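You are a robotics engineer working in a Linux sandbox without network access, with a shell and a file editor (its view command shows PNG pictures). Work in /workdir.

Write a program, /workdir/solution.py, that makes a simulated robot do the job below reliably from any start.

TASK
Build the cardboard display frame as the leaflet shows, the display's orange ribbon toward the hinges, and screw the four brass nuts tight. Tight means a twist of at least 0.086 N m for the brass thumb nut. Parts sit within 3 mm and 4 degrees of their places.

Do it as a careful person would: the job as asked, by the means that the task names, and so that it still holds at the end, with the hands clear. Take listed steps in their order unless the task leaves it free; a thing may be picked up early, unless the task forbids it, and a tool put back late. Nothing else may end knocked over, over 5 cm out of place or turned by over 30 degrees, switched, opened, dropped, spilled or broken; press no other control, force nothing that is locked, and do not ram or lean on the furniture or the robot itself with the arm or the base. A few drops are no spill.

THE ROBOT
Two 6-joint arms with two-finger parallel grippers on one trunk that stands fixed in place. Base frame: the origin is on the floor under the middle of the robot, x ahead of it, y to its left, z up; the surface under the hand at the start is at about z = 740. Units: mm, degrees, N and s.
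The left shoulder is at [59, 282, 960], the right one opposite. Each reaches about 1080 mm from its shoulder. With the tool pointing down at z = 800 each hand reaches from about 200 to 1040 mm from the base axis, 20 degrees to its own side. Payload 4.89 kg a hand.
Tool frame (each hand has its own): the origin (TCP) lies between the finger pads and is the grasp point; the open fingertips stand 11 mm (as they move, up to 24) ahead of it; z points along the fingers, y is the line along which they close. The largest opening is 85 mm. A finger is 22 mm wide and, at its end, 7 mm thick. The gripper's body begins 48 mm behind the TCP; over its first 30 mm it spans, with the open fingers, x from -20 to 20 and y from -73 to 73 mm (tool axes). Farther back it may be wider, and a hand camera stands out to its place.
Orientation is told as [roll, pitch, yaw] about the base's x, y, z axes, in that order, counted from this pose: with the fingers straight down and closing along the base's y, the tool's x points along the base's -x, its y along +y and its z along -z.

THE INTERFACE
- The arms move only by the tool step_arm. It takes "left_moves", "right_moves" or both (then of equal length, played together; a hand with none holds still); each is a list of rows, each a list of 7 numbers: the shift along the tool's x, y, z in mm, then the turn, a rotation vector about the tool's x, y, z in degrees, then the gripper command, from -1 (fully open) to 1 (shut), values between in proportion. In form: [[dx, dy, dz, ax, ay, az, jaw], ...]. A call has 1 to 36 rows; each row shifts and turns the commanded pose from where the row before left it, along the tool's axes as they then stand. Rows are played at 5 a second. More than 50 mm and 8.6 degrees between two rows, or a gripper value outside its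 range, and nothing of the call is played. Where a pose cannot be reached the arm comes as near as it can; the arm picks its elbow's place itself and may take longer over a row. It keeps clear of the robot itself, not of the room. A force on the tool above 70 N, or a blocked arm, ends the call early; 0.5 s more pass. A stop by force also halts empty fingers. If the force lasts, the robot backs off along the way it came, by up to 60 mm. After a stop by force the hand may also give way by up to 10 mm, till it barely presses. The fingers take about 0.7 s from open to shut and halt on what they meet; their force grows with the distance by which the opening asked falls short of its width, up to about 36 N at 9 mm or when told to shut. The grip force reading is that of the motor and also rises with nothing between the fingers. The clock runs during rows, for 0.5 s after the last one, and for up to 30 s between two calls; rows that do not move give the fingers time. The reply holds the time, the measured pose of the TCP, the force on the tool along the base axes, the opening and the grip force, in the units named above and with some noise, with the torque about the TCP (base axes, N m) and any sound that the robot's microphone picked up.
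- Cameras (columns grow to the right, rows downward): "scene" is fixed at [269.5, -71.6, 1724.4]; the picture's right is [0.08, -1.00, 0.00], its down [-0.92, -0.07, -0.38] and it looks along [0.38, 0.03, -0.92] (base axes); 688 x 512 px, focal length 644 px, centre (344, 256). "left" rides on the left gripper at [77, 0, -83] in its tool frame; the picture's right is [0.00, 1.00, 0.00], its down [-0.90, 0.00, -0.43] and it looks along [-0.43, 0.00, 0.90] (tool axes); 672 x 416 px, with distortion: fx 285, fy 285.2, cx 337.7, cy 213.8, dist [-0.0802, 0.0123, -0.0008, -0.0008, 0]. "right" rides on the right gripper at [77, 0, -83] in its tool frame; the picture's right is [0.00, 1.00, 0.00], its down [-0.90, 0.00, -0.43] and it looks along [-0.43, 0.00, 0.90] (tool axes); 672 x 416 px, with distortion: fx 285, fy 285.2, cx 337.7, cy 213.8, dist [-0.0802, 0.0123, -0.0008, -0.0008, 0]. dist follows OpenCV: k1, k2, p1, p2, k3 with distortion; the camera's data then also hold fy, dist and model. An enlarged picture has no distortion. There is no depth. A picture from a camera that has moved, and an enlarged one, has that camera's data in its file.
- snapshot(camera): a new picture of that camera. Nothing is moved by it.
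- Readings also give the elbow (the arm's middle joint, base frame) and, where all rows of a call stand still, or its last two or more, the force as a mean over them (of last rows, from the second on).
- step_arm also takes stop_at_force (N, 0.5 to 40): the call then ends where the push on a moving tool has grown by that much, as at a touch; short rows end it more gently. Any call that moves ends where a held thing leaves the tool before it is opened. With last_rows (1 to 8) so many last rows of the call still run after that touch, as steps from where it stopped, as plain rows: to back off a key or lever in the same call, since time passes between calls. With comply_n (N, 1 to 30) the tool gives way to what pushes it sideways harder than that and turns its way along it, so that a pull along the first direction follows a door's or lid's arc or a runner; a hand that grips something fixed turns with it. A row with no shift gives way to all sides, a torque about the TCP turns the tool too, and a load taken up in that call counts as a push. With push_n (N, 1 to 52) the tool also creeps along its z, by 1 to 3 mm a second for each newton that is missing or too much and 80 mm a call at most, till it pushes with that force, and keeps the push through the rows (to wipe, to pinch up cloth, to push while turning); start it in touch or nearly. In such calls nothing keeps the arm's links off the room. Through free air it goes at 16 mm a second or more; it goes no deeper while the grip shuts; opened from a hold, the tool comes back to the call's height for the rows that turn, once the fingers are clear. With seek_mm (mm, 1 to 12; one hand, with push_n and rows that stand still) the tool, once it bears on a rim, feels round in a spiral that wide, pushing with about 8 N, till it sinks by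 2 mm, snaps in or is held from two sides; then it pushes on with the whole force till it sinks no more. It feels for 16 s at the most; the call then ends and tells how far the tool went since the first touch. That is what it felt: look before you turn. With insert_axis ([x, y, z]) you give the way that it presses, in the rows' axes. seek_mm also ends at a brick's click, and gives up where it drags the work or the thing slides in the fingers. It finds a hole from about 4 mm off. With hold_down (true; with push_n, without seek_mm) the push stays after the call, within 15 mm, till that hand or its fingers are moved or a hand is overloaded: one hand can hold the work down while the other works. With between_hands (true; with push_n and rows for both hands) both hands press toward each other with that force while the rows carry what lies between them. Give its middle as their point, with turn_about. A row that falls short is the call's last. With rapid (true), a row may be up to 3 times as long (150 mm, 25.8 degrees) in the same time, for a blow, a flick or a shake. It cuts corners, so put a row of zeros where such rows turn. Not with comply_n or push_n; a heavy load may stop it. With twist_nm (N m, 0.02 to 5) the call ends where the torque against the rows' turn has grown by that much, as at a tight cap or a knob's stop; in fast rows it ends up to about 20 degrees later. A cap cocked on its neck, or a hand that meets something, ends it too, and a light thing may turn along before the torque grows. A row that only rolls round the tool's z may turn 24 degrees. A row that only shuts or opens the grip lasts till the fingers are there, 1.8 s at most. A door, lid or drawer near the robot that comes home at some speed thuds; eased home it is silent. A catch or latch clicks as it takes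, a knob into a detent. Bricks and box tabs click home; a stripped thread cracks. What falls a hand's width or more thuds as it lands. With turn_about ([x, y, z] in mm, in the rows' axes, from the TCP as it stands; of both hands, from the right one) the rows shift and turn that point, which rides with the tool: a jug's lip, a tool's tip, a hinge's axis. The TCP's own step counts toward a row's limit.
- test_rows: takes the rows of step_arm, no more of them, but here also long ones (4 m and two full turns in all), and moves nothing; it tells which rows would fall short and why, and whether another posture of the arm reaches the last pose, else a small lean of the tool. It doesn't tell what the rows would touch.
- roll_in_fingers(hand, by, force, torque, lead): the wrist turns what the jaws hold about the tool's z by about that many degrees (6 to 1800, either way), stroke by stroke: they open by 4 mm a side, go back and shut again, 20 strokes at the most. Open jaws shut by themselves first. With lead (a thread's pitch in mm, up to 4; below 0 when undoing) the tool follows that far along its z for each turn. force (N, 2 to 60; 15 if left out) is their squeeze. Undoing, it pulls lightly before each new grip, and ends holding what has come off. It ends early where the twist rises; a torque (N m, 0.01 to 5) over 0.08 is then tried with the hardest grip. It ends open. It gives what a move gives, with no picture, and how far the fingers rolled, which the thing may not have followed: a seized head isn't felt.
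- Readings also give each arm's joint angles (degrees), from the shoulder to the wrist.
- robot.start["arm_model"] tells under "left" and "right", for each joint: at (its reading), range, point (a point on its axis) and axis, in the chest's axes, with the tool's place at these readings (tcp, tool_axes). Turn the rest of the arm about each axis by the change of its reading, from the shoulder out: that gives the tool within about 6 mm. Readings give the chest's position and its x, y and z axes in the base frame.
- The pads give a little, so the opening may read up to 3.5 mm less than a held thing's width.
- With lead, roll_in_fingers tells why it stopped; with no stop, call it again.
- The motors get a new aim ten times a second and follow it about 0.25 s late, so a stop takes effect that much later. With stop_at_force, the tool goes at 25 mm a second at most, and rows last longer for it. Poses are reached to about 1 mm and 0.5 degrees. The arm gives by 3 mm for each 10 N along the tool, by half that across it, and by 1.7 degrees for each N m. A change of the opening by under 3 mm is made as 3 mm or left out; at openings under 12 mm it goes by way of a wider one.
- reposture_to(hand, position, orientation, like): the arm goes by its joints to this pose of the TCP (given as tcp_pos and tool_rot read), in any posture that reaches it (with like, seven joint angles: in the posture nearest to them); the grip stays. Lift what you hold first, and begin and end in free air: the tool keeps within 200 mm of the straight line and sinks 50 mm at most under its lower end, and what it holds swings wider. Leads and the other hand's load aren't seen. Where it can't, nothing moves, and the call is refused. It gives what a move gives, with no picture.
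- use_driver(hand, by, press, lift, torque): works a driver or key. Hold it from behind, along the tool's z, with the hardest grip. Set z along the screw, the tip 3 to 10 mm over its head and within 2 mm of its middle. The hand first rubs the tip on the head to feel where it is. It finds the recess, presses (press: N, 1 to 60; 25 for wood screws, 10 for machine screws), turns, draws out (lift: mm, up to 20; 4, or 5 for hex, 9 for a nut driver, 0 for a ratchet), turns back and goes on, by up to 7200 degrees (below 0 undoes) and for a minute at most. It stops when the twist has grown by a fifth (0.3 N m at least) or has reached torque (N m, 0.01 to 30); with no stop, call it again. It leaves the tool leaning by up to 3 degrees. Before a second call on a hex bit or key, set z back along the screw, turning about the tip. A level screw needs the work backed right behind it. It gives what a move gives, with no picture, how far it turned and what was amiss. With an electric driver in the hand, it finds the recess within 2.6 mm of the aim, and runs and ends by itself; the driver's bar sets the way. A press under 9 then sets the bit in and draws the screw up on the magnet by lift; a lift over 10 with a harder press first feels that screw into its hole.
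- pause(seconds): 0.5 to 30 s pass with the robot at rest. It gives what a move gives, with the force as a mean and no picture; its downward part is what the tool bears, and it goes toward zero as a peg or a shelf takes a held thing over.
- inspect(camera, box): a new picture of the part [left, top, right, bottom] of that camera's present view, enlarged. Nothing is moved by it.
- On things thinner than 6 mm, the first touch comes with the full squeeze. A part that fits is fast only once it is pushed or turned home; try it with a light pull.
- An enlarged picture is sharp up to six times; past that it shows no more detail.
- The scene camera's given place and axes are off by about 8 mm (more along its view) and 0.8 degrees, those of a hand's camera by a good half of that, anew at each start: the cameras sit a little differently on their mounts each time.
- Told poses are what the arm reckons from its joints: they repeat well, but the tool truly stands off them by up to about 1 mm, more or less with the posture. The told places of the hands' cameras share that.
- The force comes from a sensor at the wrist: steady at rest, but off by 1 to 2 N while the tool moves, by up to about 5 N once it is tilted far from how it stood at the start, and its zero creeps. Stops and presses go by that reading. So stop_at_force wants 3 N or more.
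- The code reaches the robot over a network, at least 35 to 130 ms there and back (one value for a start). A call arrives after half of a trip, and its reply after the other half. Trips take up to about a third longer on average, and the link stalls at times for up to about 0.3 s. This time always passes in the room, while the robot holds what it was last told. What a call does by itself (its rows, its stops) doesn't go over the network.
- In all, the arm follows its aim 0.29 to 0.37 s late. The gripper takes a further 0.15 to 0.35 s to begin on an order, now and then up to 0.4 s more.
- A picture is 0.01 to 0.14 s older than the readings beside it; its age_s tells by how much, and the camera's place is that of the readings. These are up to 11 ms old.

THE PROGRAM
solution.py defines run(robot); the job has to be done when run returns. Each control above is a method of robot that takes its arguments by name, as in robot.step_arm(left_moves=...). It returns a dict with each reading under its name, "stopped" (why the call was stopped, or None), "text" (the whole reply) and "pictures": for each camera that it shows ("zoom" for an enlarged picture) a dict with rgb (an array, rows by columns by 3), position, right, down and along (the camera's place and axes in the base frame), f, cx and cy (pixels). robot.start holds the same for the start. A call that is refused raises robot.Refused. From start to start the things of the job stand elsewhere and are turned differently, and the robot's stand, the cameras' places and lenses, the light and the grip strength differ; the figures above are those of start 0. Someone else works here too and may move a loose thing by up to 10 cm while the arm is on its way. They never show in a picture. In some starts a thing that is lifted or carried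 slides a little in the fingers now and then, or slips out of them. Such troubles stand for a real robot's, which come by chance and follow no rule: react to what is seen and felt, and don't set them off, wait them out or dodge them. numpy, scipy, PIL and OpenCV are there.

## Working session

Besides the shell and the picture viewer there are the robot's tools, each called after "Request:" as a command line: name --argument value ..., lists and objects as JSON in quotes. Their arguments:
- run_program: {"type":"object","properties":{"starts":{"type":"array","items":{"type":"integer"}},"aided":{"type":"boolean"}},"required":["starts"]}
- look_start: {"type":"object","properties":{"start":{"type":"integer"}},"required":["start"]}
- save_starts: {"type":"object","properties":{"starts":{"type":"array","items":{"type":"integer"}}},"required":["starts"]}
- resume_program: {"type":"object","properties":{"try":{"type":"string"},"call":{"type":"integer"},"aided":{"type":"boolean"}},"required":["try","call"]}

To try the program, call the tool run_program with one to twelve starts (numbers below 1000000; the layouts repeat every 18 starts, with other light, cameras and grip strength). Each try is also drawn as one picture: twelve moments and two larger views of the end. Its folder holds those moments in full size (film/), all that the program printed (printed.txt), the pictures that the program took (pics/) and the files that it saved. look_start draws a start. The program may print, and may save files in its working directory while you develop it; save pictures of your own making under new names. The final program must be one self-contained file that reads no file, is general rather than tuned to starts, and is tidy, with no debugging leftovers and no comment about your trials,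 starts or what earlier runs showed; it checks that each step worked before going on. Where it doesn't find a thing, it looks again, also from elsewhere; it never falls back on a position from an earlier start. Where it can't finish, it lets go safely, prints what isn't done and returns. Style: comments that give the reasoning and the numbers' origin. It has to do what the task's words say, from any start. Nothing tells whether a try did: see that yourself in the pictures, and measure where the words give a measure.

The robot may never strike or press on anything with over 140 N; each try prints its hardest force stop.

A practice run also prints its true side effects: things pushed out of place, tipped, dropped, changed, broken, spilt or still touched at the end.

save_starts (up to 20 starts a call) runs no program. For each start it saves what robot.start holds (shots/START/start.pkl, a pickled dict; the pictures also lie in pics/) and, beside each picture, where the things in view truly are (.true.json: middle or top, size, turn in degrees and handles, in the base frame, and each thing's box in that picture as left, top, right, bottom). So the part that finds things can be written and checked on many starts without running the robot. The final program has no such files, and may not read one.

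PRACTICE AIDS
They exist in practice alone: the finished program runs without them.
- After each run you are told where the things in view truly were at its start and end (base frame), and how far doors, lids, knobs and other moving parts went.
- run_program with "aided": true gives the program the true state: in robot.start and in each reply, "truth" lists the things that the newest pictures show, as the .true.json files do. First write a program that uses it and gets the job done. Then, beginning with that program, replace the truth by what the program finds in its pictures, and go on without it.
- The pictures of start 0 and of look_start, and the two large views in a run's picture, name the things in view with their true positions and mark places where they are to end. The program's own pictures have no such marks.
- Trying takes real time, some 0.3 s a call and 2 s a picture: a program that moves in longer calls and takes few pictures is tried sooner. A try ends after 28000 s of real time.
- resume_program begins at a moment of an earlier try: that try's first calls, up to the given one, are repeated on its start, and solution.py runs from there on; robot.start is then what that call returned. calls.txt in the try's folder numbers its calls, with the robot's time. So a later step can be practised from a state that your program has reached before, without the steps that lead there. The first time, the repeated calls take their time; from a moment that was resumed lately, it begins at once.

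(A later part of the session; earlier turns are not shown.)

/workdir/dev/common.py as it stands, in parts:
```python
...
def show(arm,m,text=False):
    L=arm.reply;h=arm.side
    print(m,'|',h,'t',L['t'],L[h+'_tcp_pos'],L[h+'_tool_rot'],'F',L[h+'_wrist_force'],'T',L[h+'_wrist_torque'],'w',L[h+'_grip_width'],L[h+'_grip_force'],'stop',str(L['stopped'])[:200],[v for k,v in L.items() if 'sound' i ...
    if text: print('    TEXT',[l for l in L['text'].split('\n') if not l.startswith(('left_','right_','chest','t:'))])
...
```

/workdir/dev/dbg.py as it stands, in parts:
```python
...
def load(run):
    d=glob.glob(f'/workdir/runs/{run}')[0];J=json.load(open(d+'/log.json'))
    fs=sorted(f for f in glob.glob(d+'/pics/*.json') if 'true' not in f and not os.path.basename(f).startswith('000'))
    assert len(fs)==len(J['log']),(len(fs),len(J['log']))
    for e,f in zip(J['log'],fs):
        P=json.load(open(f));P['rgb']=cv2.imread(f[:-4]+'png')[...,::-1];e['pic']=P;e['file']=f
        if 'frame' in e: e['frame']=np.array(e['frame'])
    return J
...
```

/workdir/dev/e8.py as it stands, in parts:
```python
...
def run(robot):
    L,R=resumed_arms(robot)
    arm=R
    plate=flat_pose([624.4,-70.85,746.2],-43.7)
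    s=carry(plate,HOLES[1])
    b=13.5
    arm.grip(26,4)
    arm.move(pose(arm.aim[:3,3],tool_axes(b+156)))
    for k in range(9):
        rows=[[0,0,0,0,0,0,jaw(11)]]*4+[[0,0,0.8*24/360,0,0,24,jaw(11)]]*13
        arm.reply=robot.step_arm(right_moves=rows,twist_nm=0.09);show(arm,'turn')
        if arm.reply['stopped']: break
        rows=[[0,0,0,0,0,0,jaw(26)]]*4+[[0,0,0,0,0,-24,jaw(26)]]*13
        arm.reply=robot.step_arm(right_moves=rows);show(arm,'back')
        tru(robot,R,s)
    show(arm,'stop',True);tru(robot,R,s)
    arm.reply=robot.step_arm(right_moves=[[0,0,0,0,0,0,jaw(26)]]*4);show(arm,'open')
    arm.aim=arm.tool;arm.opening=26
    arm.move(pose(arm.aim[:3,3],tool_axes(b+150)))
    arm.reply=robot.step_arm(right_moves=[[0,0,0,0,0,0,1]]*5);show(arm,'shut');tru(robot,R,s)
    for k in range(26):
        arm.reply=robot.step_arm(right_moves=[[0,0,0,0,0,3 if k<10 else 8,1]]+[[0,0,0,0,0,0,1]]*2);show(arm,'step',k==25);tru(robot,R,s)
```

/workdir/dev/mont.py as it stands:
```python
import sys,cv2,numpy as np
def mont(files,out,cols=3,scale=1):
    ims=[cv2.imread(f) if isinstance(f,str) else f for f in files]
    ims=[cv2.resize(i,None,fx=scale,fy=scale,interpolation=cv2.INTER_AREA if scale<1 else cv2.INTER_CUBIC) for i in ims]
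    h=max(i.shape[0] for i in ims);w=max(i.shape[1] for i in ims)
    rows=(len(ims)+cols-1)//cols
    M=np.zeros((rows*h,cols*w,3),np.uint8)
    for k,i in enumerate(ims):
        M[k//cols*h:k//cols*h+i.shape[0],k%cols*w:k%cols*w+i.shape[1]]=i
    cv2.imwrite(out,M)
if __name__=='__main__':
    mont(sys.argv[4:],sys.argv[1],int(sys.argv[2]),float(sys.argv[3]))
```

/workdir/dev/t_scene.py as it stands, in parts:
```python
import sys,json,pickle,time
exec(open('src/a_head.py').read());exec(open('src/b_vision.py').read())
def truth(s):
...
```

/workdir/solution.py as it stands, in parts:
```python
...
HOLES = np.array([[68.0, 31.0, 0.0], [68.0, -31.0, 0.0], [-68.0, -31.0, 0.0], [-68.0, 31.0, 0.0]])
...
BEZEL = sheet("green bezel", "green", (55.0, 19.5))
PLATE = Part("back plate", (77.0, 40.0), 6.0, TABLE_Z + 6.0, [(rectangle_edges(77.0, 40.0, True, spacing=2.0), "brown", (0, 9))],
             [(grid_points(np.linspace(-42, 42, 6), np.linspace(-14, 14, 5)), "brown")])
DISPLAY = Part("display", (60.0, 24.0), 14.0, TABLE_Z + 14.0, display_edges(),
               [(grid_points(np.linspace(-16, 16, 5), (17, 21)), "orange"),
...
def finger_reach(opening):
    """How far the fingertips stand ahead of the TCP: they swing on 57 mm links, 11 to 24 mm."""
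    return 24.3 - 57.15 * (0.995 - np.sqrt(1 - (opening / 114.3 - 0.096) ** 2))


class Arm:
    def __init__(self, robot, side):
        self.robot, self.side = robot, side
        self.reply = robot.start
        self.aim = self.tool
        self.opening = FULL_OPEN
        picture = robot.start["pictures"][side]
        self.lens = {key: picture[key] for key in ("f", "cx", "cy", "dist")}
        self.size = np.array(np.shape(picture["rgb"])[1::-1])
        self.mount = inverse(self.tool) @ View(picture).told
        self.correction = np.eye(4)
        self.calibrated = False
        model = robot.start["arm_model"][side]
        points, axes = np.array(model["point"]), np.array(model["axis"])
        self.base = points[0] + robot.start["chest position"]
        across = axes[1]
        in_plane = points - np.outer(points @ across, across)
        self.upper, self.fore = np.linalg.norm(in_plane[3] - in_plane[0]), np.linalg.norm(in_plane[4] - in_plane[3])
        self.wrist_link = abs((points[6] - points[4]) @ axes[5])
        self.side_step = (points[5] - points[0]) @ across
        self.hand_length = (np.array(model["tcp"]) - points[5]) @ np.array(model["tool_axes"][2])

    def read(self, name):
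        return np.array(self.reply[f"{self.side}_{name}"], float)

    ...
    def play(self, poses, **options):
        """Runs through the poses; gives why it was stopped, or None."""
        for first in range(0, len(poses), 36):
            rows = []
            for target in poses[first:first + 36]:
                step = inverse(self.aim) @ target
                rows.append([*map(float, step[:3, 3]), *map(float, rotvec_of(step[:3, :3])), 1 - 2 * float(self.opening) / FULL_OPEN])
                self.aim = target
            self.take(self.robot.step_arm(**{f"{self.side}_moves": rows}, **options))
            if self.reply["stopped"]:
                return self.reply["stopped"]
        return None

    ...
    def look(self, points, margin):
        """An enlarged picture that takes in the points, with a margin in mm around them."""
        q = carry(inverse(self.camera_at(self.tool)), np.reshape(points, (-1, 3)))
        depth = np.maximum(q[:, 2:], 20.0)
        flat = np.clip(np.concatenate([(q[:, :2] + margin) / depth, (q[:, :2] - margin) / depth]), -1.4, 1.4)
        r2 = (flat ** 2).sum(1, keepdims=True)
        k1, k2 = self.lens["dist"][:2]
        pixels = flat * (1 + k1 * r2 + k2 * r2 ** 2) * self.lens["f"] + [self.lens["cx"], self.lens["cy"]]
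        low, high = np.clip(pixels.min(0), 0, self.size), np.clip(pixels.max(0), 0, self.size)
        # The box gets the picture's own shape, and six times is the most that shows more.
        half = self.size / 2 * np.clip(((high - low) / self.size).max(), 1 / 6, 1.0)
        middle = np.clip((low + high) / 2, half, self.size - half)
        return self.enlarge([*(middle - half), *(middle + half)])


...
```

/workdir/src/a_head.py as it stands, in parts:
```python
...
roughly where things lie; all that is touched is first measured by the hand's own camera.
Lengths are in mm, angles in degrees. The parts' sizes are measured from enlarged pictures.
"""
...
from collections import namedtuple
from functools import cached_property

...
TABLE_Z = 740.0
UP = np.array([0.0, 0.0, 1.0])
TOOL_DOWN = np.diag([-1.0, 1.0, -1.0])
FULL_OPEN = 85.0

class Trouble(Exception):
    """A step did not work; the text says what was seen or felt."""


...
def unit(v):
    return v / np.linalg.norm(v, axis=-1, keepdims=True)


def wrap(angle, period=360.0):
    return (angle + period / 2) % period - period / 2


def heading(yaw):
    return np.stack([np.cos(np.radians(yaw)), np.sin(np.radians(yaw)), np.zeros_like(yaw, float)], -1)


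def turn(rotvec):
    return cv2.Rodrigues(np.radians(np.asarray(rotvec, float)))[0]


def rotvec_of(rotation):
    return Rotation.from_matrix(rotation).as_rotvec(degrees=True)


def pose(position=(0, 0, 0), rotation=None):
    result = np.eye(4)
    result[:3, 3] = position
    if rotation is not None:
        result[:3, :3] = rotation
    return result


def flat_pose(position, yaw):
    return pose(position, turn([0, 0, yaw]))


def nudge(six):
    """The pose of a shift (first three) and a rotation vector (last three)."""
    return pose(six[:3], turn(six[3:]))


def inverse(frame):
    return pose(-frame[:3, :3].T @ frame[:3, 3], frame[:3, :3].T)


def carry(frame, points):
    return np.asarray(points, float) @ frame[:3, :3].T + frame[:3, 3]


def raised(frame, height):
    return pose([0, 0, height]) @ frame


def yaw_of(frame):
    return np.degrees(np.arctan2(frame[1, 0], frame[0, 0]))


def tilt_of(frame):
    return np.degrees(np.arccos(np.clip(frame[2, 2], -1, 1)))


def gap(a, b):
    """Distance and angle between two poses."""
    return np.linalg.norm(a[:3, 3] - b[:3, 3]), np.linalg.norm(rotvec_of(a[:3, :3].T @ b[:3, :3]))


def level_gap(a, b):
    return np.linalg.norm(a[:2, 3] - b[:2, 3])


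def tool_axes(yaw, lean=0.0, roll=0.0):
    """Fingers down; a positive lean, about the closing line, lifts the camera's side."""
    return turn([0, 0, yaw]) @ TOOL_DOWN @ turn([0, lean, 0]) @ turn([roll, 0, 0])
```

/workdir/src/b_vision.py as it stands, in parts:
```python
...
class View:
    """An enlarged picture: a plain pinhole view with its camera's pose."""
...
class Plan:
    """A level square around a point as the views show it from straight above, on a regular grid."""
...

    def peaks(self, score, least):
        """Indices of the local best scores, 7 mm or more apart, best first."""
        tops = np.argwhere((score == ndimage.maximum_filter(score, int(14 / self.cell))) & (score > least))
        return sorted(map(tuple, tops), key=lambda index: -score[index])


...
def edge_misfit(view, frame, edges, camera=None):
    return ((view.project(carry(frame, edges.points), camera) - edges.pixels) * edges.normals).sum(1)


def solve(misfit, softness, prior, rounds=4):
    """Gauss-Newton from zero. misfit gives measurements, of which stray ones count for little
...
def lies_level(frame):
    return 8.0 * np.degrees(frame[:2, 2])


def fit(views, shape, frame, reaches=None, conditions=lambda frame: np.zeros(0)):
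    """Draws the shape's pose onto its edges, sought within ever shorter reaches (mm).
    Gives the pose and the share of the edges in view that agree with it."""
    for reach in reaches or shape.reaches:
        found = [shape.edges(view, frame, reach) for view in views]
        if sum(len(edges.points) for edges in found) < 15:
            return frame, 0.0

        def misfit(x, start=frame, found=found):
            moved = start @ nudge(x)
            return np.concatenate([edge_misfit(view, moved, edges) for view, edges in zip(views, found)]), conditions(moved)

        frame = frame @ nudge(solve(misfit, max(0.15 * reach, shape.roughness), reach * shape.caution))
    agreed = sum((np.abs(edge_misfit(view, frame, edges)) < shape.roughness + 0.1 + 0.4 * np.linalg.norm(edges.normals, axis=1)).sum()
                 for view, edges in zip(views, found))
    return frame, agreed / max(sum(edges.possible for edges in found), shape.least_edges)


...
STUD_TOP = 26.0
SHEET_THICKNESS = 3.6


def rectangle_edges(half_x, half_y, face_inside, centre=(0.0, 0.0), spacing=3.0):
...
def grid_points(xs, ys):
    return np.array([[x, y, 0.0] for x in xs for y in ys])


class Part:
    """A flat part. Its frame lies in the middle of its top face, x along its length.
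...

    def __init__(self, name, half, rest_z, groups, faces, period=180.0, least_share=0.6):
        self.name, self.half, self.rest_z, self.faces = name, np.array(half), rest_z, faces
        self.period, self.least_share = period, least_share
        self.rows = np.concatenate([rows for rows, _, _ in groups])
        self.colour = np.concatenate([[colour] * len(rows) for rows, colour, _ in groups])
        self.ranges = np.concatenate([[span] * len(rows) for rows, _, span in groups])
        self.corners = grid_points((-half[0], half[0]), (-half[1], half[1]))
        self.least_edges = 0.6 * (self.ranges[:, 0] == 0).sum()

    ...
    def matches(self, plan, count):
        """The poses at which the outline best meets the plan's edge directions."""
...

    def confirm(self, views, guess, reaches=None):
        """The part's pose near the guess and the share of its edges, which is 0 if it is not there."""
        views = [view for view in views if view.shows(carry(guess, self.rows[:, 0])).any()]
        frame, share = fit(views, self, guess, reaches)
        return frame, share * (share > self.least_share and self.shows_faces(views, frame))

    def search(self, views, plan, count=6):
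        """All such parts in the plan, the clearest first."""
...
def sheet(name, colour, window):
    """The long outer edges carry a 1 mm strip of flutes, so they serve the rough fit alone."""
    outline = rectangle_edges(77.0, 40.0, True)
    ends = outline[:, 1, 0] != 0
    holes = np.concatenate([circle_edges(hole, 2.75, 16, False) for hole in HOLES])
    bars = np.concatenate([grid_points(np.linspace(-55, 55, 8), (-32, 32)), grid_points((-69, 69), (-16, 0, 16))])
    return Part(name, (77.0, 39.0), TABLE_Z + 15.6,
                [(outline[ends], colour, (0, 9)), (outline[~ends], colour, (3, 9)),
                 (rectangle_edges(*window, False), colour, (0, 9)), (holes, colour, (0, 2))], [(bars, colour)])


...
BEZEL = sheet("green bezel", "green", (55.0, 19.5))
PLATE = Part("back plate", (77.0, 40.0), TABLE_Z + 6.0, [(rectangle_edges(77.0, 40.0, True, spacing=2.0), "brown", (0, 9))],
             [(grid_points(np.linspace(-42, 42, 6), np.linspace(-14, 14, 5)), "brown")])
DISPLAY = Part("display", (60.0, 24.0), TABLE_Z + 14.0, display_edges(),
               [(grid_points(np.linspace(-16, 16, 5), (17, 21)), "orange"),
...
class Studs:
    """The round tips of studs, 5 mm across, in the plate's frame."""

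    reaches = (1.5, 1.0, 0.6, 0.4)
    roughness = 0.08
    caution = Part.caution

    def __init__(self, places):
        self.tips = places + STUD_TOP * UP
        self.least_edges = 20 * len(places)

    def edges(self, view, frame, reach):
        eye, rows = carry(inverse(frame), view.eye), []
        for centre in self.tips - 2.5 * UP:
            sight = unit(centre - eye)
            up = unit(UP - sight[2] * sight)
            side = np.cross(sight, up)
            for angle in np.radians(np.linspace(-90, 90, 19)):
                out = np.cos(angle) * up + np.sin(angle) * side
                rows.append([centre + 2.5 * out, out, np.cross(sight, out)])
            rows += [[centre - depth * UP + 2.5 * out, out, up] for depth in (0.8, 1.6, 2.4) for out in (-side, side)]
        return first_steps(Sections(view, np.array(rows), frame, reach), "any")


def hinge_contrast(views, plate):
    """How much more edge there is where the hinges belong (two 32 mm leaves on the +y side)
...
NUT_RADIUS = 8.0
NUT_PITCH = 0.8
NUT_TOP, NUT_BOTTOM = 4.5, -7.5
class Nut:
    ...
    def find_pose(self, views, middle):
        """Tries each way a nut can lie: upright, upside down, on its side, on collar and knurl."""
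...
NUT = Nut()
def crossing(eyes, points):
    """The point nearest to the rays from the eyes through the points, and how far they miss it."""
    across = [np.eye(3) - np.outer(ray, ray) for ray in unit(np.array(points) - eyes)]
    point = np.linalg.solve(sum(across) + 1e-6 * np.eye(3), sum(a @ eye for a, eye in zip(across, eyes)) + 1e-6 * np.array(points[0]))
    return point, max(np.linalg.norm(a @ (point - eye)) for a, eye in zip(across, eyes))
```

```bash
cd /workdir; cat > src/c_arm.py <<'EOF'

# ---------------------------------------------------------------- an arm and its camera

# Carried things and fingertips stay above this: a nut just begun on its stud reaches 41 mm.
CLEAR_Z = TABLE_Z + 54.0


def finger_reach(opening):
    """How far the fingertips stand ahead of the TCP: they swing on 57 mm links, 11 to 24 mm."""
    return 24.3 - 57.15 * (0.995 - np.sqrt(1 - (opening / 114.3 - 0.096) ** 2))


def fingertips(tool, opening):
    """The corners of the two 22 mm by 7 mm finger ends."""
    sides = [sign * (opening / 2 + thickness) for sign in (-1, 1) for thickness in (0.0, 7.0)]
    return carry(tool, grid_points((-11.0, 11.0), sides) + finger_reach(opening) * UP)


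class Arm:
    def __init__(self, robot, side):
        self.robot, self.side = robot, side
        self.reply = robot.start
        self.aim = self.tool
        self.opening = FULL_OPEN
        # Where to put back what the hand holds if a step fails.
        self.way_back = None
        picture = robot.start["pictures"][side]
        self.lens = {key: picture[key] for key in ("f", "cx", "cy", "dist")}
        self.size = np.array(np.shape(picture["rgb"])[1::-1])
        self.mount = inverse(self.tool) @ View(picture).told
        self.correction = np.eye(4)
        self.calibrated = False
        model = robot.start["arm_model"][side]
        points, axes = np.array(model["point"]), np.array(model["axis"])
        self.base = points[0] + robot.start["chest position"]
        in_plane = points - np.outer(points @ axes[1], axes[1])
        self.length = np.linalg.norm(in_plane[3] - in_plane[0]) + np.linalg.norm(in_plane[4] - in_plane[3])
        self.wrist_link = abs((points[6] - points[4]) @ axes[5])
        self.side_step = (points[5] - points[0]) @ axes[1]
        self.hand_length = (np.array(model["tcp"]) - points[5]) @ np.array(model["tool_axes"][2])
        self.outward = np.sign(self.base[1])
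        # Here the arm is out of the other one's way and out of the scene camera's view of the work.
        self.rest = pose([self.base[0] + 320.0, self.base[1] + 30.0 * self.outward, TABLE_Z + 260.0], tool_axes(0.0))

    def read(self, name):
        return np.array(self.reply[f"{self.side}_{name}"], float)

    @property
    def tool(self):
        rotation = Rotation.from_euler("xyz", self.read("tool_rot"), degrees=True).as_matrix()
        return pose(self.read("tcp_pos"), rotation @ TOOL_DOWN)

    def posture(self, tool):
        """For a tool pose: reach to spare, the last joint's turn, the arm's bearing, wrist housings."""
        wrist = tool[:3, 3] - self.hand_length * tool[:3, 2]
        span = wrist - self.base
        distance = max(np.hypot(span[0], span[1]), abs(self.side_step) + 1)
        bearing = np.degrees(np.arctan2(span[1], span[0]) - np.arcsin(self.side_step / distance))
        across = heading(bearing + 90.0)
        link = unit(np.cross(tool[:3, 2], across))
        fore_end = wrist - self.wrist_link * link - self.side_step * across
        stretch = np.linalg.norm(fore_end - self.base)
        twist = np.degrees(np.arctan2(link @ tool[:3, 1], -link @ tool[:3, 0]))
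        return min(self.length - stretch, stretch - 200.0), twist, bearing, np.array([wrist, wrist - self.wrist_link * link, fore_end])

    def bearing(self, point):
        return self.posture(pose(point, TOOL_DOWN))[2]

    def reaches(self, tool):
        """The last joint ends at 175 degrees either way."""
        spare, twist = self.posture(tool)[:2]
        return spare > 8.0 and abs(twist) < 166.0

    def strain(self, tool):
        """How little the pose suits this arm: near the end of its reach, or far on the other's side."""
        return max(0.0, 50.0 - self.posture(tool)[0]) / 5 + max(0.0, -self.outward * tool[1, 3] - 60.0) / 20

    def path(self, start, target, step):
        """Poses on the straight way, turning the way round that the last joint allows."""
        z = start[:3, :3].T @ target[:3, 2]
        axis = np.cross(UP, z)
        swing = axis * np.degrees(np.arctan2(np.linalg.norm(axis), z[2])) / (np.linalg.norm(axis) + 1e-12)
        spin = rotvec_of((start[:3, :3] @ turn(swing)).T @ target[:3, :3])[2]
        (_, twist0, bearing0, _), (_, twist1, bearing1, _) = self.posture(start), self.posture(target)
        wanted = twist1 - twist0 - (bearing1 - bearing0)
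        spin = wanted + wrap(spin - wanted)
        shift = target[:3, 3] - start[:3, 3]
        count = int(max(np.linalg.norm(shift) / step, np.hypot(np.linalg.norm(swing), spin) / 8.0)) + 1
        return [pose(start[:3, 3] + t * shift, start[:3, :3] @ turn(t * swing) @ turn([0, 0, t * spin]))
                for t in np.arange(1, count + 1) / count]

    def call(self, control, **arguments):
        """Gives why the call was stopped, or None. The robot keeps its aim from call to call,
        unless it was stopped or fell short."""
        try:
            self.reply = getattr(self.robot, control)(**arguments)
        except self.robot.Refused as refusal:
            self.aim = self.tool
            raise Trouble(f"the robot refused {control}: {refusal}") from refusal
        distance, angle = gap(self.aim, self.tool)
        if self.reply["stopped"] or distance > 2.0 or angle > 1.0:
            self.aim = self.tool
        if self.reply["stopped"]: log("   stop", self.side, self.reply["t"], self.reply["stopped"][:110], self.read("wrist_force"))  #D
        if "sound" in self.reply["text"] or "hear" in self.reply["text"]: log("   SOUND", [l for l in self.reply["text"].split("\n") if "sound" in l or "hear" in l])  #D
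        CLOCK[0] = self.reply["t"]  #D
        return self.reply["stopped"]

    def play(self, poses, **options):
        for first in range(0, len(poses), 36):
            rows = []
            for target in poses[first:first + 36]:
                step = inverse(self.aim) @ target
                rows.append(np.round([*step[:3, 3], *rotvec_of(step[:3, :3]), 1 - 2 * self.opening / FULL_OPEN], 4).tolist())
                self.aim = target
            stopped = self.call("step_arm", **{f"{self.side}_moves": rows}, **options)
            if stopped:
                return stopped
        return None

    def move(self, *targets, step=40.0, **options):
        legs = zip((self.aim,) + targets, targets)
        return self.play([waypoint for start, end in legs for waypoint in self.path(start, end, step)], **options)

    def settle(self, target, within=0.45, tries=4):
        """The arm lands within about 1 mm and 0.5 degrees; small corrections bring it nearer."""
        for _ in range(tries):
            distance, angle = gap(self.tool, target)
            if level_gap(self.tool, target) < within and distance < 1.0 and angle < 0.7 * within + 0.05:
                break
            self.move(self.aim @ inverse(self.tool) @ target, step=10.0)

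    def travel(self, target, hang=0.0):
        """Up, across and down, so that the fingertips, and a load that hangs lower, clear the work."""
        def cleared(end):
            return raised(end, max(0.0, CLEAR_Z + hang - fingertips(end, self.opening)[:, 2].min()))

        stops = [cleared(end) for end in (self.aim, target) if gap(cleared(end), end)[0] > 1.0]
        stopped = self.move(*stops, target, step=40.0 if self.way_back is None else 20.0)
        if stopped or gap(self.tool, target)[0] > 6.0:
            raise Trouble(f"the {self.side} hand did not get to {target[:3, 3].round()} ({stopped or 'it fell short'})")

    def lower(self, target, force):
        """Goes slowly to the target; tells whether it met something on the way."""
        stopped = self.move(target, step=3.0, stop_at_force=force)
        if stopped and "force" not in stopped:
            raise Trouble(stopped)
        return bool(stopped)

    def rise(self, height):
        stopped = self.move(raised(self.aim, height), step=10.0)
        if stopped:
            raise Trouble(stopped)

    def grip(self, opening):
        """Five rows give the fingers their 0.7 s and their delay. Gives the opening reached."""
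        self.opening = opening
        self.play([self.aim] * 5)
        return float(self.read("grip_width"))

    def enlarge(self, box):
        picture = self.robot.inspect(camera=self.side, box=np.rint(box).astype(int).tolist())["pictures"]["zoom"]
        SHOT[0] += 1  #D
        return View(picture, self.correction)

    def look(self, points, margin):
        """An enlarged picture that takes in the points, with a margin in mm around them."""
        q = carry(inverse(self.tool @ self.mount @ self.correction), np.reshape(points, (-1, 3)))
        depth = np.maximum(q[:, 2:], 20.0)
        flat = np.clip(np.concatenate([(q[:, :2] + margin) / depth, (q[:, :2] - margin) / depth]), -1.4, 1.4)
        r2 = (flat ** 2).sum(1, keepdims=True)
        k1, k2 = self.lens["dist"][:2]
        pixels = flat * (1 + k1 * r2 + k2 * r2 ** 2) * self.lens["f"] + [self.lens["cx"], self.lens["cy"]]
        low, high = np.clip(pixels.min(0), 0, self.size), np.clip(pixels.max(0), 0, self.size)
        # The box gets the picture's own shape, and six times is the most that shows more.
        half = self.size / 2 * np.clip(((high - low) / self.size).max(), 1 / 6, 1.0)
        middle = np.clip((low + high) / 2, half, self.size - half)
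        return self.enlarge([*(middle - half), *(middle + half)])

    def look_at_ends(self, frame, margin):
        """A sharp picture of each end of a sheet or of the plate."""
        return [self.look(carry(frame, end), margin) for end in (HOLES[:2], HOLES[2:])]

    def calibration_poses(self, frame):
        """Views of a sheet from two heights, three sides and two slants, which together tell the
        camera's place on the hand apart from the sheet's place on the table."""
        middle, bearing = frame[:3, 3], self.bearing(frame[:3, 3])
        poses = []
        for swing, height, lean, roll, aside in ((0, 150, 0, 0, 0), (-120, 150, 0, 0, 70), (-120, 50, 0, 0, 0), (0, 50, 0, 0, 0),
                                                 (120, 50, 0, 0, 0), (120, 150, 0, 0, -70), (30, 100, 25, 0, 0), (0, 100, 0, 22, 0)):
            axes = tool_axes(bearing + swing, lean, roll)
            poses.append(pose(middle - height * axes[:, 2] + aside * axes[:, 1], axes))
        return poses

    def calibrate(self, part, frame, poses):
        """The camera's told place is off by several mm; the holes have a quarter of one to spare."""
        self.correction = np.eye(4)
        views, found = [], []
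        for tool in poses:
            self.travel(tool)
            view = self.look(carry(frame, part.corners), 18.0 if views else 45.0)
            guesses = part.matches(Plan([view], frame[:3, 3], 130.0, 1.5), 4)
            guess = min(guesses, key=lambda other: level_gap(other, frame), default=None)
            if guess is None or level_gap(guess, frame) > 40.0:
                raise Trouble(f"the {part.name} is no longer where it was seen")
            guess = flat_pose(guess[:3, 3], yaw_of(frame) + wrap(yaw_of(guess) - yaw_of(frame), 180.0))
            seen = fit([view], part, guess)[0]
            frame = frame if views else pose([*seen[:2, 3], frame[2, 3]], seen[:3, :3])
            views.append(view)
            found.append(part.edges(view, seen, 1.2))
        correction = np.eye(4)

        def misfit(x):
            return np.concatenate([edge_misfit(view, frame @ nudge(x[6:]), edges, view.told @ correction @ nudge(x[:6]))
                                   for view, edges in zip(views, found)]), np.zeros(0)

        for softness in (3.0, 0.5, 0.15):
            x = solve(misfit, softness, np.zeros(12))
            correction, frame = correction @ nudge(x[:6]), frame @ nudge(x[6:])
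            for view in views:
                view.camera = view.told @ correction
            found = [part.edges(view, frame, 1.2) for view in views]
        misfits = [np.abs(edge_misfit(view, frame, edges)) for view, edges in zip(views, found)]
        log("calibrated", self.side, part.name, len(views), correction[:3, 3].round(2), rotvec_of(correction[:3, :3]).round(2), fmt(frame), [(len(m), round(float(np.median(m)), 2)) for m in misfits])  #D
        if any((each < 0.35).sum() < 0.5 * part.least_edges for each in misfits):
            raise Trouble(f"the views of the {part.name} disagree")
        self.correction, self.calibrated = correction, True


class Room:
    """Where the hands may go. Over the parts, and from them to the arms, the air is free. From
    25 mm outside that ground anything may stand that leans away at 55 degrees, as the leaflet does."""

    # Balls round the fingers, the two knuckles, the gripper's body and the camera (tool axes).
    BALLS = np.array([[0, 0, 0], [0, 48, -55], [0, -48, -55], [0, 0, -90], [78, 0, -92]], float)
    RADII = np.array([14.0, 24.0, 24.0, 42.0, 26.0, 62.0, 62.0, 62.0])

    def __init__(self, arms):
        self.ground = np.array([arm.base[:2] for arm in arms], np.float32)
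        self.plate = None

    def include(self, points):
        self.ground = cv2.convexHull(np.concatenate([self.ground, np.asarray(points, np.float32)[:, :2]]))[:, 0]

    def allows(self, arm, tool):
        if not arm.reaches(tool):
            return False
        centres = np.concatenate([carry(tool, self.BALLS), arm.posture(tool)[3]])
        heights = centres[:, 2] - TABLE_Z
        outside = np.array([-cv2.pointPolygonTest(self.ground, centre[:2].tolist(), True) for centre in centres])
        slope = np.radians(55.0)
        free = outside + self.RADII / np.sin(slope) < 25.0 + heights / np.tan(slope)
        # Loose parts and their rests are up to 16 mm high, the frame with its nuts 41 mm.
        floor = np.full(len(centres), 18.0)
        if self.plate is not None:
            beyond = np.maximum(np.abs(carry(inverse(self.plate), centres)[:, :2]) - PLATE.half, 0.0)
            floor[np.linalg.norm(beyond, axis=1) < self.RADII] = 42.0
        return bool(free.all() and (heights - self.RADII > floor)[1:].all())

    def viewpoint(self, arm, point, height, yaw):
        """Fingers down over the point at that yaw, or as near to that as the arm and the room allow.
        The hand may stand back until the camera sees the point at 48 degrees, between the fingers."""
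        options = itertools.product(np.arange(0.0, 1.1 * (83.0 + height) - 76.0, 20.0), range(-180, 180, 15))
        for back, swing in sorted(options, key=lambda option: option[0] + 1.5 * abs(option[1])):
            tool = pose(point + height * UP - back * heading(yaw + swing), tool_axes(yaw + swing))
            if self.allows(arm, tool):
                return tool
        raise Trouble(f"the {arm.side} hand cannot get a view of {point.round()}")

EOF
python - <<'EOF'
import re
s=open('/workdir/src/a_head.py').read()
s=s.replace('''class Trouble(Exception):''','''CLOCK, SHOT = [0.0], [0]  #D
def log(*words): print("%.0f/%d" % (CLOCK[0], SHOT[0]), *words, flush=True)  #D
def fmt(T): return "%s yaw %.2f tilt %.2f" % (T[:3, 3].round(2), yaw_of(T), tilt_of(T))  #D
np.set_printoptions(suppress=True, linewidth=200)  #D
class Trouble(Exception):''')
open('/workdir/src/a_head.py','w').write(s)
EOF
python - <<'EOF'
exec(open('/workdir/dev/dbg.py').read())
S=pickle.load(open('/workdir/shots/0/start.pkl','rb'))
class R: start=S
for side in ('left','right'):
    a=Arm(R,side);print(a.base,a.length,a.wrist_link,a.side_step,a.hand_length,a.posture(a.tool),a.read('joint angles'))
    for yaw in (0,60,-100): print(yaw,a.posture(pose([600,0,800],tool_axes(yaw)))[:3])
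EOF
```

```text
[ 59.8 420.  959.9] 816.9315245375137 100.06725999999996 -134.0197 242.01104 (np.float64(281.8678593783853), np.float64(-0.5840561443342269), np.float64(-0.684056144334214), array([[ 484.5       ,  280.9       , 1314.51104   ],
       [ 384.43987173,  282.09467784, 1314.51104   ],
       [ 386.03989921,  416.10482633, 1314.51104   ]])) [  0.7  -8.1   0.  107.9  99.7  90.    0.6]
0 (np.float64(240.11428791079902), np.float64(-26.569742048352335), np.float64(-26.56974204835233))
60 (np.float64(240.11428791079902), np.float64(-86.56974204835232), np.float64(-26.56974204835233))
-100 (np.float64(240.11428791079902), np.float64(73.43025795164768), np.float64(-26.56974204835233))
[  59.8 -420.   959.9] 816.9790819444695 100.03033000000009 133.93786999999998 242.01721000000003 (np.float64(205.55153154858363), np.float64(6.710135809790161), np.float64(6.710135809790159), array([[ 633.        , -217.7       , 1321.71721   ],
       [ 533.6548783 , -229.38818699, 1321.71721   ],
       [ 549.30504031, -362.40858185, 1321.71721   ]])) [ 6.7 14.2  0.  83.2 97.3 90.   6.7]
0 (np.float64(240.10824091209577), np.float64(26.576729209172424), np.float64(26.576729209172424))
60 (np.float64(240.10824091209577), np.float64(-33.423270790827566), np.float64(26.576729209172424))
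-100 (np.float64(240.10824091209577), np.float64(126.57672920917244), np.float64(26.576729209172424))
```

```bash
cd /workdir; python - <<'EOF'
s=open('src/b_vision.py').read()
s=s.replace('''DISPLAY = Part("display"''','''STACK = Part("stack", (77.0, 39.5), None, [(rectangle_edges(77.0, 39.5, True, spacing=2.0), "any", (0, 9))], [], least_share=0.4)
DISPLAY = Part("display"''')
s=s.replace("reaches = (1.5, 1.0, 0.6, 0.4)","reaches = (2.2, 1.5, 1.0, 0.6, 0.4)")
s=s.replace('''    def peaks(self''','''    def clutter(self):
        """Where the plan shows anything but the bare table, whose colour is the commonest one."""
        log = np.log(self.rgb + 12.0)
        odd = log - np.median(log[self.seen], axis=0)
        shade = odd.mean(-1, keepdims=True)
        edges = np.sqrt((self.slopes ** 2).sum(-2).mean(-1)) / self.cell
        return ~self.seen | (np.abs(odd - shade).max(-1) > 0.11) | (np.abs(shade[..., 0]) > 0.7) | (edges > 0.07)

    def peaks(self''')
# rest heights are not needed: every height is measured
s=s.replace("name, half, rest_z, groups,","name, half, thickness, groups,").replace("self.name, self.half, self.rest_z, self.faces = name, np.array(half), rest_z, faces","self.name, self.half, self.thickness, self.faces = name, np.array(half), thickness, faces")
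s=s.replace("(77.0, 39.0), TABLE_Z + 15.6,","(77.0, 39.0), 3.6,").replace("(77.0, 40.0), TABLE_Z + 6.0,","(77.0, 40.0), 6.0,").replace("(60.0, 24.0), TABLE_Z + 14.0,","(60.0, 24.0), 14.0,").replace("SHEET_THICKNESS = 3.6\n","")
open('src/b_vision.py','w').write(s)
s=open('src/c_arm.py').read()
s=s.replace('''    def look_at_ends(self''','''    def tool_at(self, view):
        return view.told @ inverse(self.mount)

    def look_at_ends(self''')
open('src/c_arm.py','w').write(s)
EOF
cat > src/d_bench.py <<'EOF'

# ---------------------------------------------------------------- the table and what lies on it

# The leaflet's layers, each with the height of its top face over the plate's. The display's
# flange lies on the spacers, and the two frames pass round it.
LAYERS = ((SPACER, 3.6), (SPACER, 7.2), (DISPLAY, 14.5), (FRAME, 10.8), (FRAME, 14.4), (BEZEL, 18.0))


def tile_boxes(size, count):
    """Boxes that cover a picture, count by count, and overlap by a tenth."""
    tile = np.array(size) / (0.9 * count + 0.1)
    return [[*(0.9 * tile * index), *(0.9 * tile * index + tile)] for index in itertools.product(range(count), repeat=2)]


class Bench:
    """The two arms, the plate with the layers on it so far, and the parts that lie loose."""

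    def __init__(self, robot):
        self.robot = robot
        self.arms = [Arm(robot, "left"), Arm(robot, "right")]
        self.active = self.arms[1]
        self.room = Room(self.arms)
        self.level = 0
        self.loose = {part: [] for part, _ in LAYERS}
        # After any surprise, what is known of the loose things' places is not trusted.
        self.stale = True

    @property
    def plate(self):
        """The middle of the plate's top face; y points toward the hinges."""
        return self.room.plate

    @property
    def table_z(self):
        return self.plate[2, 3] - PLATE.thickness

    @property
    def stack_top(self):
        return max([top for part, top in LAYERS[:self.level] if part is not DISPLAY], default=0.0)

    def attempt(self, step, *arguments):
        """Runs a step; if it fails, lets go safely and gives None."""
        try:
            return step(*arguments)
        except Trouble as trouble:
            print(f"Noticed: {trouble}.")
            log("TROUBLE in", step.__name__)  #D
            self.stale = True
            for arm in self.arms:
                self.let_go(arm)
            return None

    @staticmethod
    def let_go(arm):
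        """Puts a load back where it came from, or else straight down, and lifts the hand clear."""
        def holds():
            return arm.grip(arm.opening) > arm.opening + 2.0

        if arm.way_back is not None and holds():
            with suppress(Trouble):
                arm.travel(raised(arm.way_back, 25.0), hang=8.0)
            with suppress(Trouble):
                if holds():
                    arm.lower(raised(arm.aim, arm.way_back[2, 3] - arm.aim[2, 3] - 1.0), 4.0)
        arm.way_back = None
        with suppress(Trouble):
            if arm.opening > 0.0:
                arm.grip(min(FULL_OPEN, max(arm.opening, arm.read("grip_width")) + 10.0))
            arm.move(arm.cleared(arm.aim), step=10.0)

    @staticmethod
    def park(arm):
        if gap(arm.aim, arm.rest)[0] > 10.0:
            arm.travel(arm.rest)

    def use(self, arm):
        """One arm works at a time; the other waits at its side."""
        self.active = arm
        for other in self.arms:
            if other is not arm:
                self.park(other)
        return arm

    def overviews(self):
        """Pictures of the whole table: from the scene camera and, if more are asked for, from each
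        hand at three places, 320 mm up and so above the leaflet."""
        for arm in self.arms:
            self.park(arm)
        size = np.shape(self.robot.start["pictures"]["scene"]["rgb"])[1::-1]
        SHOT[0] += 9  #D
        yield [View(self.robot.inspect(camera="scene", box=np.rint(box).astype(int).tolist())["pictures"]["zoom"])
               for box in tile_boxes(size, 3)]
        for arm in self.arms:
            arm.opening, sets = FULL_OPEN, []
            arm.travel(raised(arm.rest, 60.0))
            for x, y in ((380.0, 280.0), (380.0, 60.0), (640.0, 140.0)):
                place = np.array([x, y * arm.outward, TABLE_Z + 320.0])
                arm.travel(pose(place, tool_axes(arm.bearing(place))))
                sets.append([arm.enlarge(box) for box in tile_boxes(arm.size, 2)])
            arm.travel(raised(arm.rest, 60.0))
            self.park(arm)
            yield from sets

    @staticmethod
    def table_plan(views, cell):
        """All that the arms can reach, at the height of the parts' tops."""
        return Plan(views, np.array([620.0, 0.0, TABLE_Z + 12.0]), 520.0, cell)

    def find_stack(self, views, plan):
        """The plate under the outline that has hinges on one side, or None."""
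        for guess in STACK.matches(plan, 12):
            top, share = STACK.confirm(views, guess, (6.0, 4.0, 2.0), lies_level)
            for plate in (raised(top, -self.stack_top) @ flat_pose((0, 0, 0), yaw) for yaw in (0, 180)):
                if share and hinge_contrast(views, plate) > 1.7:
                    return plate
        return None

    def renew_plate(self, views, plan):
        """Finds the plate in an overview. A hand's measurement is finer and stands unless the plate
        has moved by more than the scene camera errs. Gives the plate as these views show it."""
        seen = self.find_stack(views, plan)
        log("overview plate", None if seen is None else fmt(seen))  #D
        if seen is not None and (self.plate is None or level_gap(seen, self.plate) > 30.0 or gap(seen, self.plate)[1] > 8.0):
            self.room.plate = flat_pose([*seen[:2, 3], TABLE_Z + PLATE.thickness], yaw_of(seen))
            self.room.include(carry(self.plate, PLATE.corners))
        return self.plate if seen is None else seen

    def survey(self, wanted):
        """Renews the list of loose parts, and goes on looking till the plate and the wanted part are seen."""
        parts = list(dict.fromkeys(part for part, _ in LAYERS[self.level:]))
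        self.loose = {part: [] for part in self.loose}
        for views in self.overviews():
            plan = self.table_plan(views, 2.0)
            plate = self.renew_plate(views, plan)
            for part in (part for part in parts if not self.loose[part]):
                for frame in part.search(views, plan, 8):
                    if plate is None or level_gap(frame, plate) > 30.0:
                        # From afar heights are not to be trusted, and places only to some 20 mm.
                        self.loose[part].append(flat_pose([*frame[:2, 3], TABLE_Z + 15.0], yaw_of(frame)))
                        self.room.include(carry(frame, part.corners * [0.75, 0.5, 0.0]))
            log("survey", {part.name: [f[:2, 3].round() for f in frames] for part, frames in self.loose.items()})  #D
            if plate is not None and self.loose[wanted]:
                break
        self.stale = False
        if self.plate is None:
            raise Trouble("the back plate is not to be seen")

    def calibrate(self, arm):
        """On the sheet that this arm can look at from the most sides."""
        if self.stale or not self.loose[SPACER]:
            self.survey(SPACER)
        options = [(part, frame, [tool for tool in arm.calibration_poses(frame) if self.room.allows(arm, tool)])
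                   for part in (SPACER, FRAME, BEZEL) for frame in self.loose[part]]
        options = [option for option in options if len(option[2]) >= 6]
        if not options:
            raise Trouble(f"no sheet lies where the {arm.side} hand can look at it from all sides")
        arm.opening = FULL_OPEN
        self.use(arm).calibrate(*min(options, key=lambda option: arm.strain(option[2][0]) - 5 * len(option[2])))
        return True

    def view_stack(self, arm, end=0):
        """A picture from over the plate's middle, or from over one end (-1 or 1) toward the other."""
        point = carry(self.plate, [50.0 * end, 0.0, 0.0])
        yaw, bearing = yaw_of(self.plate), arm.bearing(point)
        yaw = yaw + 90.0 * (1 + end) if end else bearing + wrap(yaw - bearing, 180.0)
        arm.travel(self.room.viewpoint(arm, point, 125.0, yaw))
        return arm.look(carry(self.plate, PLATE.corners), 40.0)

    def fit_plate(self, arm, view):
        """Renews the plate's pose from the studs' tips or, once nuts may hide them, from the bezel.
        Tells whether that worked."""
        def refine(plate):
            if self.level == len(LAYERS):
                top, share = BEZEL.confirm([view], raised(plate, self.stack_top), conditions=lies_level)
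                return raised(top, -self.stack_top), share
            top, share = STACK.confirm([view], raised(plate, self.stack_top), (6.0, 4.0, 2.0), lies_level)
            if not share:
                return plate, 0.0
            plate = flat_pose([*top[:2, 3], plate[2, 3]], yaw_of(top))
            return fit(arm.look_at_ends(raised(plate, STUD_TOP), 10.0), Studs(HOLES), plate, conditions=lies_level)

        plate, share = refine(self.plate)
        if share < 0.45:
            rough = self.find_stack([view], Plan([view], self.plate[:3, 3] + self.stack_top * UP, 130.0, 1.5))
            if rough is not None:
                plate, share = refine(rough)
        log("plate", arm.side, fmt(plate), "share %.2f" % share)  #D
        if share >= 0.45:
            self.room.plate = flat_pose(plate[:3, 3], yaw_of(plate))
        return share >= 0.45

    def measure_stack(self, arm, end=0):
        if not self.fit_plate(arm, self.view_stack(arm, end)):
            raise Trouble("the plate is not where it was, or its studs are hidden")

EOF
cat > src/e_layers.py <<'EOF'

# ---------------------------------------------------------------- laying the sheets and the display

# A way to take a part somewhere: the arm, its tool's pose in the part's frame, the part's goal.
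Carry = namedtuple("Carry", "arm grasp goal")


def overlap(part, frame, other, other_frame):
    """Whether two parts' outlines, seen from above, come within 3 mm of each other."""
    boxes = [(tuple(f[:2, 3]), tuple(2 * p.half + 3.0), yaw_of(f)) for p, f in ((part, frame), (other, other_frame))]
    return cv2.rotatedRectangleIntersection(*boxes)[0] != cv2.INTERSECT_NONE


def corner_errors(part, frame, goal):
    """How far the part's corners lie from their places, in the goal's axes."""
    offset = inverse(goal) @ frame
    offset = offset @ flat_pose((0, 0, 0), wrap(yaw_of(offset), part.period) - yaw_of(offset))
    return carry(offset, part.corners) - part.corners


class Stacker:
    def __init__(self, bench):
        self.bench, self.room = bench, bench.room
        # Where parts were taken from; others can be set aside there.
        self.vacated = []

    def lay_all(self):
        for part, top in LAYERS:
            for _ in range(7):
                self.bench.attempt(self.bring, part, top)
                if self.bench.attempt(self.check, part, top):
                    break
            else:
                return
            self.bench.level += 1

    def plan(self, part, source, goals, arms):
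        """Ways to carry the part, best first. The fingers close across its width, 8 mm down its
        sides (7 on the display's 7.3 mm flange). To gain reach or to miss something, the hand
        may lean, or take it 22 mm off its middle, toward the camera so that this end stays in view."""
        depth = 7.0 if part is DISPLAY else 8.0
        goals = [goal @ flat_pose((0, 0, 0), yaw) for goal in goals for yaw in np.arange(0.0, 360.0, part.period)]
        options = []
        for arm, flip, lean, shift in itertools.product(arms, (0, 180), (0, -8, 8, -16, 16, -24, 24), (0, 22)):
            axes = tool_axes(flip, lean)
            tip = -shift * heading(flip) - (depth - 11.0 * abs(np.sin(np.radians(lean)))) * UP
            grasp = pose(tip - finger_reach(2 * part.half[1]) * axes[:, 2], axes)
            for goal in goals:
                ends = (source @ grasp, goal @ grasp)
                if all(self.room.allows(arm, raised(end, height)) for end in ends for height in (0.0, 50.0)):
                    cost = sum(arm.strain(end) + abs(arm.posture(end)[1]) / 50 for end in ends)
                    options.append((cost + abs(lean) + shift / 3 + gap(source, goal)[1] / 10, Carry(arm, grasp, goal)))
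        return [way for _, way in sorted(options, key=lambda option: option[0])]

    def bring(self, part, top):
        bench = self.bench
        if bench.stale or not bench.loose[part]:
            bench.survey(part)
        others = [(other, frame) for other in (BEZEL, FRAME, SPACER) if other is not part for frame in bench.loose[other]]
        if not bench.loose[part]:
            print(f"The {part.name} is not to be seen; it may lie under another part.")
            unmoved = [item for item in others if all(level_gap(item[1], place) > 35.0 for place in self.vacated)]
            return self.set_aside(*unmoved[0]) if unmoved else None
        sources = sorted(bench.loose[part], key=lambda source: sum(overlap(part, source, *item) for item in others))
        for other, frame in others:
            # Sheets rest higher than the display, so where they overlap it they lie on top.
            if part is DISPLAY and overlap(part, sources[0], other, frame):
                self.set_aside(other, frame)
        for source in sources:
            for way in self.plan(part, source, [raised(bench.plate, top)], bench.arms)[:1]:
                arm = bench.use(way.arm)
                arm.opening = FULL_OPEN
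                bench.measure_stack(arm)
                held, goal = self.pick(arm, part, source, [raised(bench.plate, top)])
                return self.place(arm, part, held, goal)
        raise Trouble(f"the {part.name} lies out of reach")

    def set_aside(self, part, source):
        bench = self.bench
        lying = [(other, frame) for other, frames in bench.loose.items() for frame in frames]
        places = [place for place in self.vacated if not any(overlap(SPACER, place, *item) for item in lying)]
        ways = self.plan(part, source, places, bench.arms)
        if not ways:
            raise Trouble(f"there is no place within reach to set the {part.name} aside")
        arm = bench.use(ways[0].arm)
        held, goal = self.pick(arm, part, source, places)
        goal = raised(goal, part.thickness - SPACER.thickness)
        arm.travel(raised(goal, 25.0) @ inverse(held), hang=8.0)
        arm.lower(raised(goal, -2.0) @ inverse(self.held_pose(arm, part, held)), 4.0)
        self.release(arm, part)
        bench.loose[part].append(goal)

    def sight(self, part, view, guess, radius):
        """The parts of this kind that the view shows near the guess, level or aslant."""
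        for height in (0.0, 14.0, -12.0):
            plan = Plan([view], guess[:3, 3] + height * UP, radius + 85.0, 1.5)
            for guess_here, slant in itertools.product(part.matches(plan, 3), ((0, 0), (0, 10), (0, -10), (16, 0), (-16, 0))):
                frame, share = part.confirm([view], guess_here @ nudge([0, 0, 0, *slant, 0]), (8.0, 6.0) + part.reaches)
                if share and level_gap(frame, guess) < radius:
                    yield frame

    def pick(self, arm, part, guess, goals):
        """Takes up the part. Gives its pose in the tool's frame, and the goal that suits this grip."""
        bench, width = self.bench, 2 * part.half[1]
        arm.opening = min(FULL_OPEN, width + 14.0)
        ways = self.plan(part, guess, goals, [arm])
        yaw = yaw_of(guess @ ways[0].grasp) + 180.0 if ways else arm.bearing(guess[:3, 3])
        arm.travel(self.room.viewpoint(arm, guess[:3, 3], 130.0, yaw))
        frame = next(self.sight(part, arm.look(carry(guess, part.corners), 45.0), guess, 45.0), None)
        if frame is None:
            raise Trouble(f"the {part.name} is no longer where it was seen")
        log("sighted", part.name, fmt(frame))  #D
        self.room.include(carry(frame, part.corners))
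        tried, seen = [], frame
        for way in self.plan(part, frame, goals, [arm]):
            if any(abs(way.grasp[0, 3] - x) < 12.0 for x in tried):
                continue
            tried.append(way.grasp[0, 3])
            arm.travel(raised(seen @ way.grasp, 35.0))
            seen, share = part.confirm([arm.look(carry(seen, part.corners), 10.0)], seen)
            log("   over", arm.side, fmt(seen), "share %.2f" % share, "grasp", fmt(way.grasp))  #D
            if not share:
                raise Trouble(f"the {part.name} is no longer where it was seen")
            arm.settle(raised(seen @ way.grasp, 30.0), within=0.9)
            if arm.lower(seen @ way.grasp, 4.0):
                if carry(inverse(seen), fingertips(arm.tool, arm.opening))[:, 2].min() > -2.2:
                    arm.rise(30.0)
                    continue
                # The tips stand on something low enough; as they close they reach out further.
                arm.rise(finger_reach(width) - finger_reach(arm.opening))
            # 4 mm under the width gives 18 N: firm, and far from crushing the card.
            if abs(arm.grip(width - 4.0) - width) > 2.5:
                raise Trouble(f"the fingers closed to {arm.read('grip_width')} mm, not on the {part.name}")
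            arm.way_back, held = arm.tool, inverse(arm.tool) @ seen
            arm.rise(35.0)
            bench.loose[part] = [other for other in bench.loose[part] if other is not guess]
            if part is not DISPLAY and tilt_of(seen) < 2.0 and level_gap(seen, bench.plate) > 120.0:
                self.vacated.append(seen)
            return self.held_pose(arm, part, held), way.goal
        raise Trouble(f"the fingers find no free place on the {part.name}")

    @staticmethod
    def held_pose(arm, part, held):
        """Where the part lies in the hand now; it may have slid."""
        view = arm.look(carry(arm.tool @ held, part.corners), 10.0)
        frame, share = part.confirm([view], arm.tool_at(view) @ held, (8.0,) + part.reaches)
        log("   held", fmt(inverse(arm.tool_at(view)) @ frame), "share %.2f" % share, "w", arm.read("grip_width"), arm.read("grip_force"))  #D
        if not share:
            raise Trouble(f"the {part.name} is not in the hand as it was")
        return inverse(arm.tool_at(view)) @ frame

    def check_studs(self, arm, part, held, goal):
        """With the load in hand, stops just short, where the camera sees two studs past its end."""
        plate = self.bench.plate
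        over = arm.cleared(goal @ inverse(held), hang=8.0)
        eye = carry(inverse(plate), (over @ arm.mount @ arm.correction)[:3, 3])
        side = np.sign(plate[:3, 0] @ over[:3, 0])
        end = np.array([side * part.half[0], 0.0, (over @ held)[2, 3] - plate[2, 3]])
        hidden = side * (eye[0] + (end[0] - eye[0]) * (eye[2] - STUD_TOP) / (eye[2] - end[2]))
        arm.travel(pose(-side * plate[:3, 0] * max(0.0, hidden + 7.0 - HOLES[0, 0])) @ over, hang=8.0)
        studs = Studs(HOLES[HOLES[:, 0] * side > 0])
        seen, share = fit([arm.look(carry(plate, studs.tips), 10.0)], studs, plate,
                          conditions=lambda frame: np.append(lies_level(frame), 3.0 * (frame[2, 3] - plate[2, 3])))
        shift = (carry(seen, studs.tips) - carry(plate, studs.tips)).mean(0)
        log("   near studs", shift.round(2), "yaw %.2f share %.2f" % (wrap(yaw_of(seen) - yaw_of(plate)), share))  #D
        if share < 0.3 or np.linalg.norm(shift) > 1.5:
            raise Trouble("the plate has moved since it was measured")
        arm.move(over)

    def place(self, arm, part, held, goal):
        bench = self.bench
        self.check_studs(arm, part, held, goal)
        tips_z = bench.plate[2, 3] + STUD_TOP
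        for retries in range(3, -1, -1):
            held = self.held_pose(arm, part, held)
            seated = goal @ inverse(held)
            # The fingertips stand below a sheet, so it is let go a little high and slides the rest.
            spare = fingertips(seated, arm.read("grip_width"))[:, 2].min() - bench.plate[2, 3] - bench.stack_top
            target = raised(seated, -1.0 if part is DISPLAY else max(0.0, 0.7 - spare))
            hover = raised(seated, 9.0 if part is DISPLAY else tips_z + 2.5 + part.thickness - goal[2, 3])
            if arm.lower(hover, 5.0):
                raise Trouble(f"the {part.name} met something above its place")
            arm.settle(hover)
            log("   hover", corner_errors(part, arm.tool @ held, goal)[:, :2].round(2).tolist())  #D
            touched = arm.lower(arm.aim @ inverse(hover) @ target, 6.0)
            short = arm.tool[2, 3] - target[2, 3]
            entered = tips_z - (arm.tool @ held)[2, 3] + part.thickness
            log("   lowered: touched", touched, "short %.1f entered %.1f" % (short, entered), corner_errors(part, arm.tool @ held, goal)[:, :2].round(2).tolist())  #D
            # A sheet that binds with the studs already in its holes frees itself when let go.
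            if not touched or short < 3.0 or (part is not DISPLAY and entered > (5.0 if retries > 1 else 1.5)):
                return self.release(arm, part)
            arm.rise(hover[2, 3] + 2.0 - arm.aim[2, 3])
        raise Trouble(f"the {part.name} does not go down into its place")

    @staticmethod
    def release(arm, part):
        arm.way_back = None
        arm.grip(min(FULL_OPEN, 2 * part.half[1] + 12.0))
        arm.rise(25.0)

    def check(self, part, top):
        """Tells whether the part lies in its place. A sheet that hangs on the studs is pressed
        home; a part that lies on the stack in any other way is set aside, to be brought anew."""
        bench = self.bench
        arm = bench.use(bench.active)
        for presses in range(3):
            arm.opening = FULL_OPEN
            view = bench.view_stack(arm)
            measured = bench.fit_plate(arm, view)
            goal = raised(bench.plate, top)
            # The layer below may be of the same kind; it lies a whole sheet lower.
            frame = next((frame for frame in self.sight(part, view, goal, 70.0) if frame[2, 3] > goal[2, 3] - 1.8), None)
            if frame is None:
                log("check: absent", part.name)  #D
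                return False
            errors = corner_errors(part, frame, goal)
            # The frames' windows leave the display 1.2 mm all round.
            aligned = measured and np.abs(errors[:, :2]).max() < (0.9 if part is DISPLAY else 1.5)
            log("check", part.name, errors.round(2).tolist(), aligned)  #D
            if aligned and errors[:, 2].max() < 1.5:
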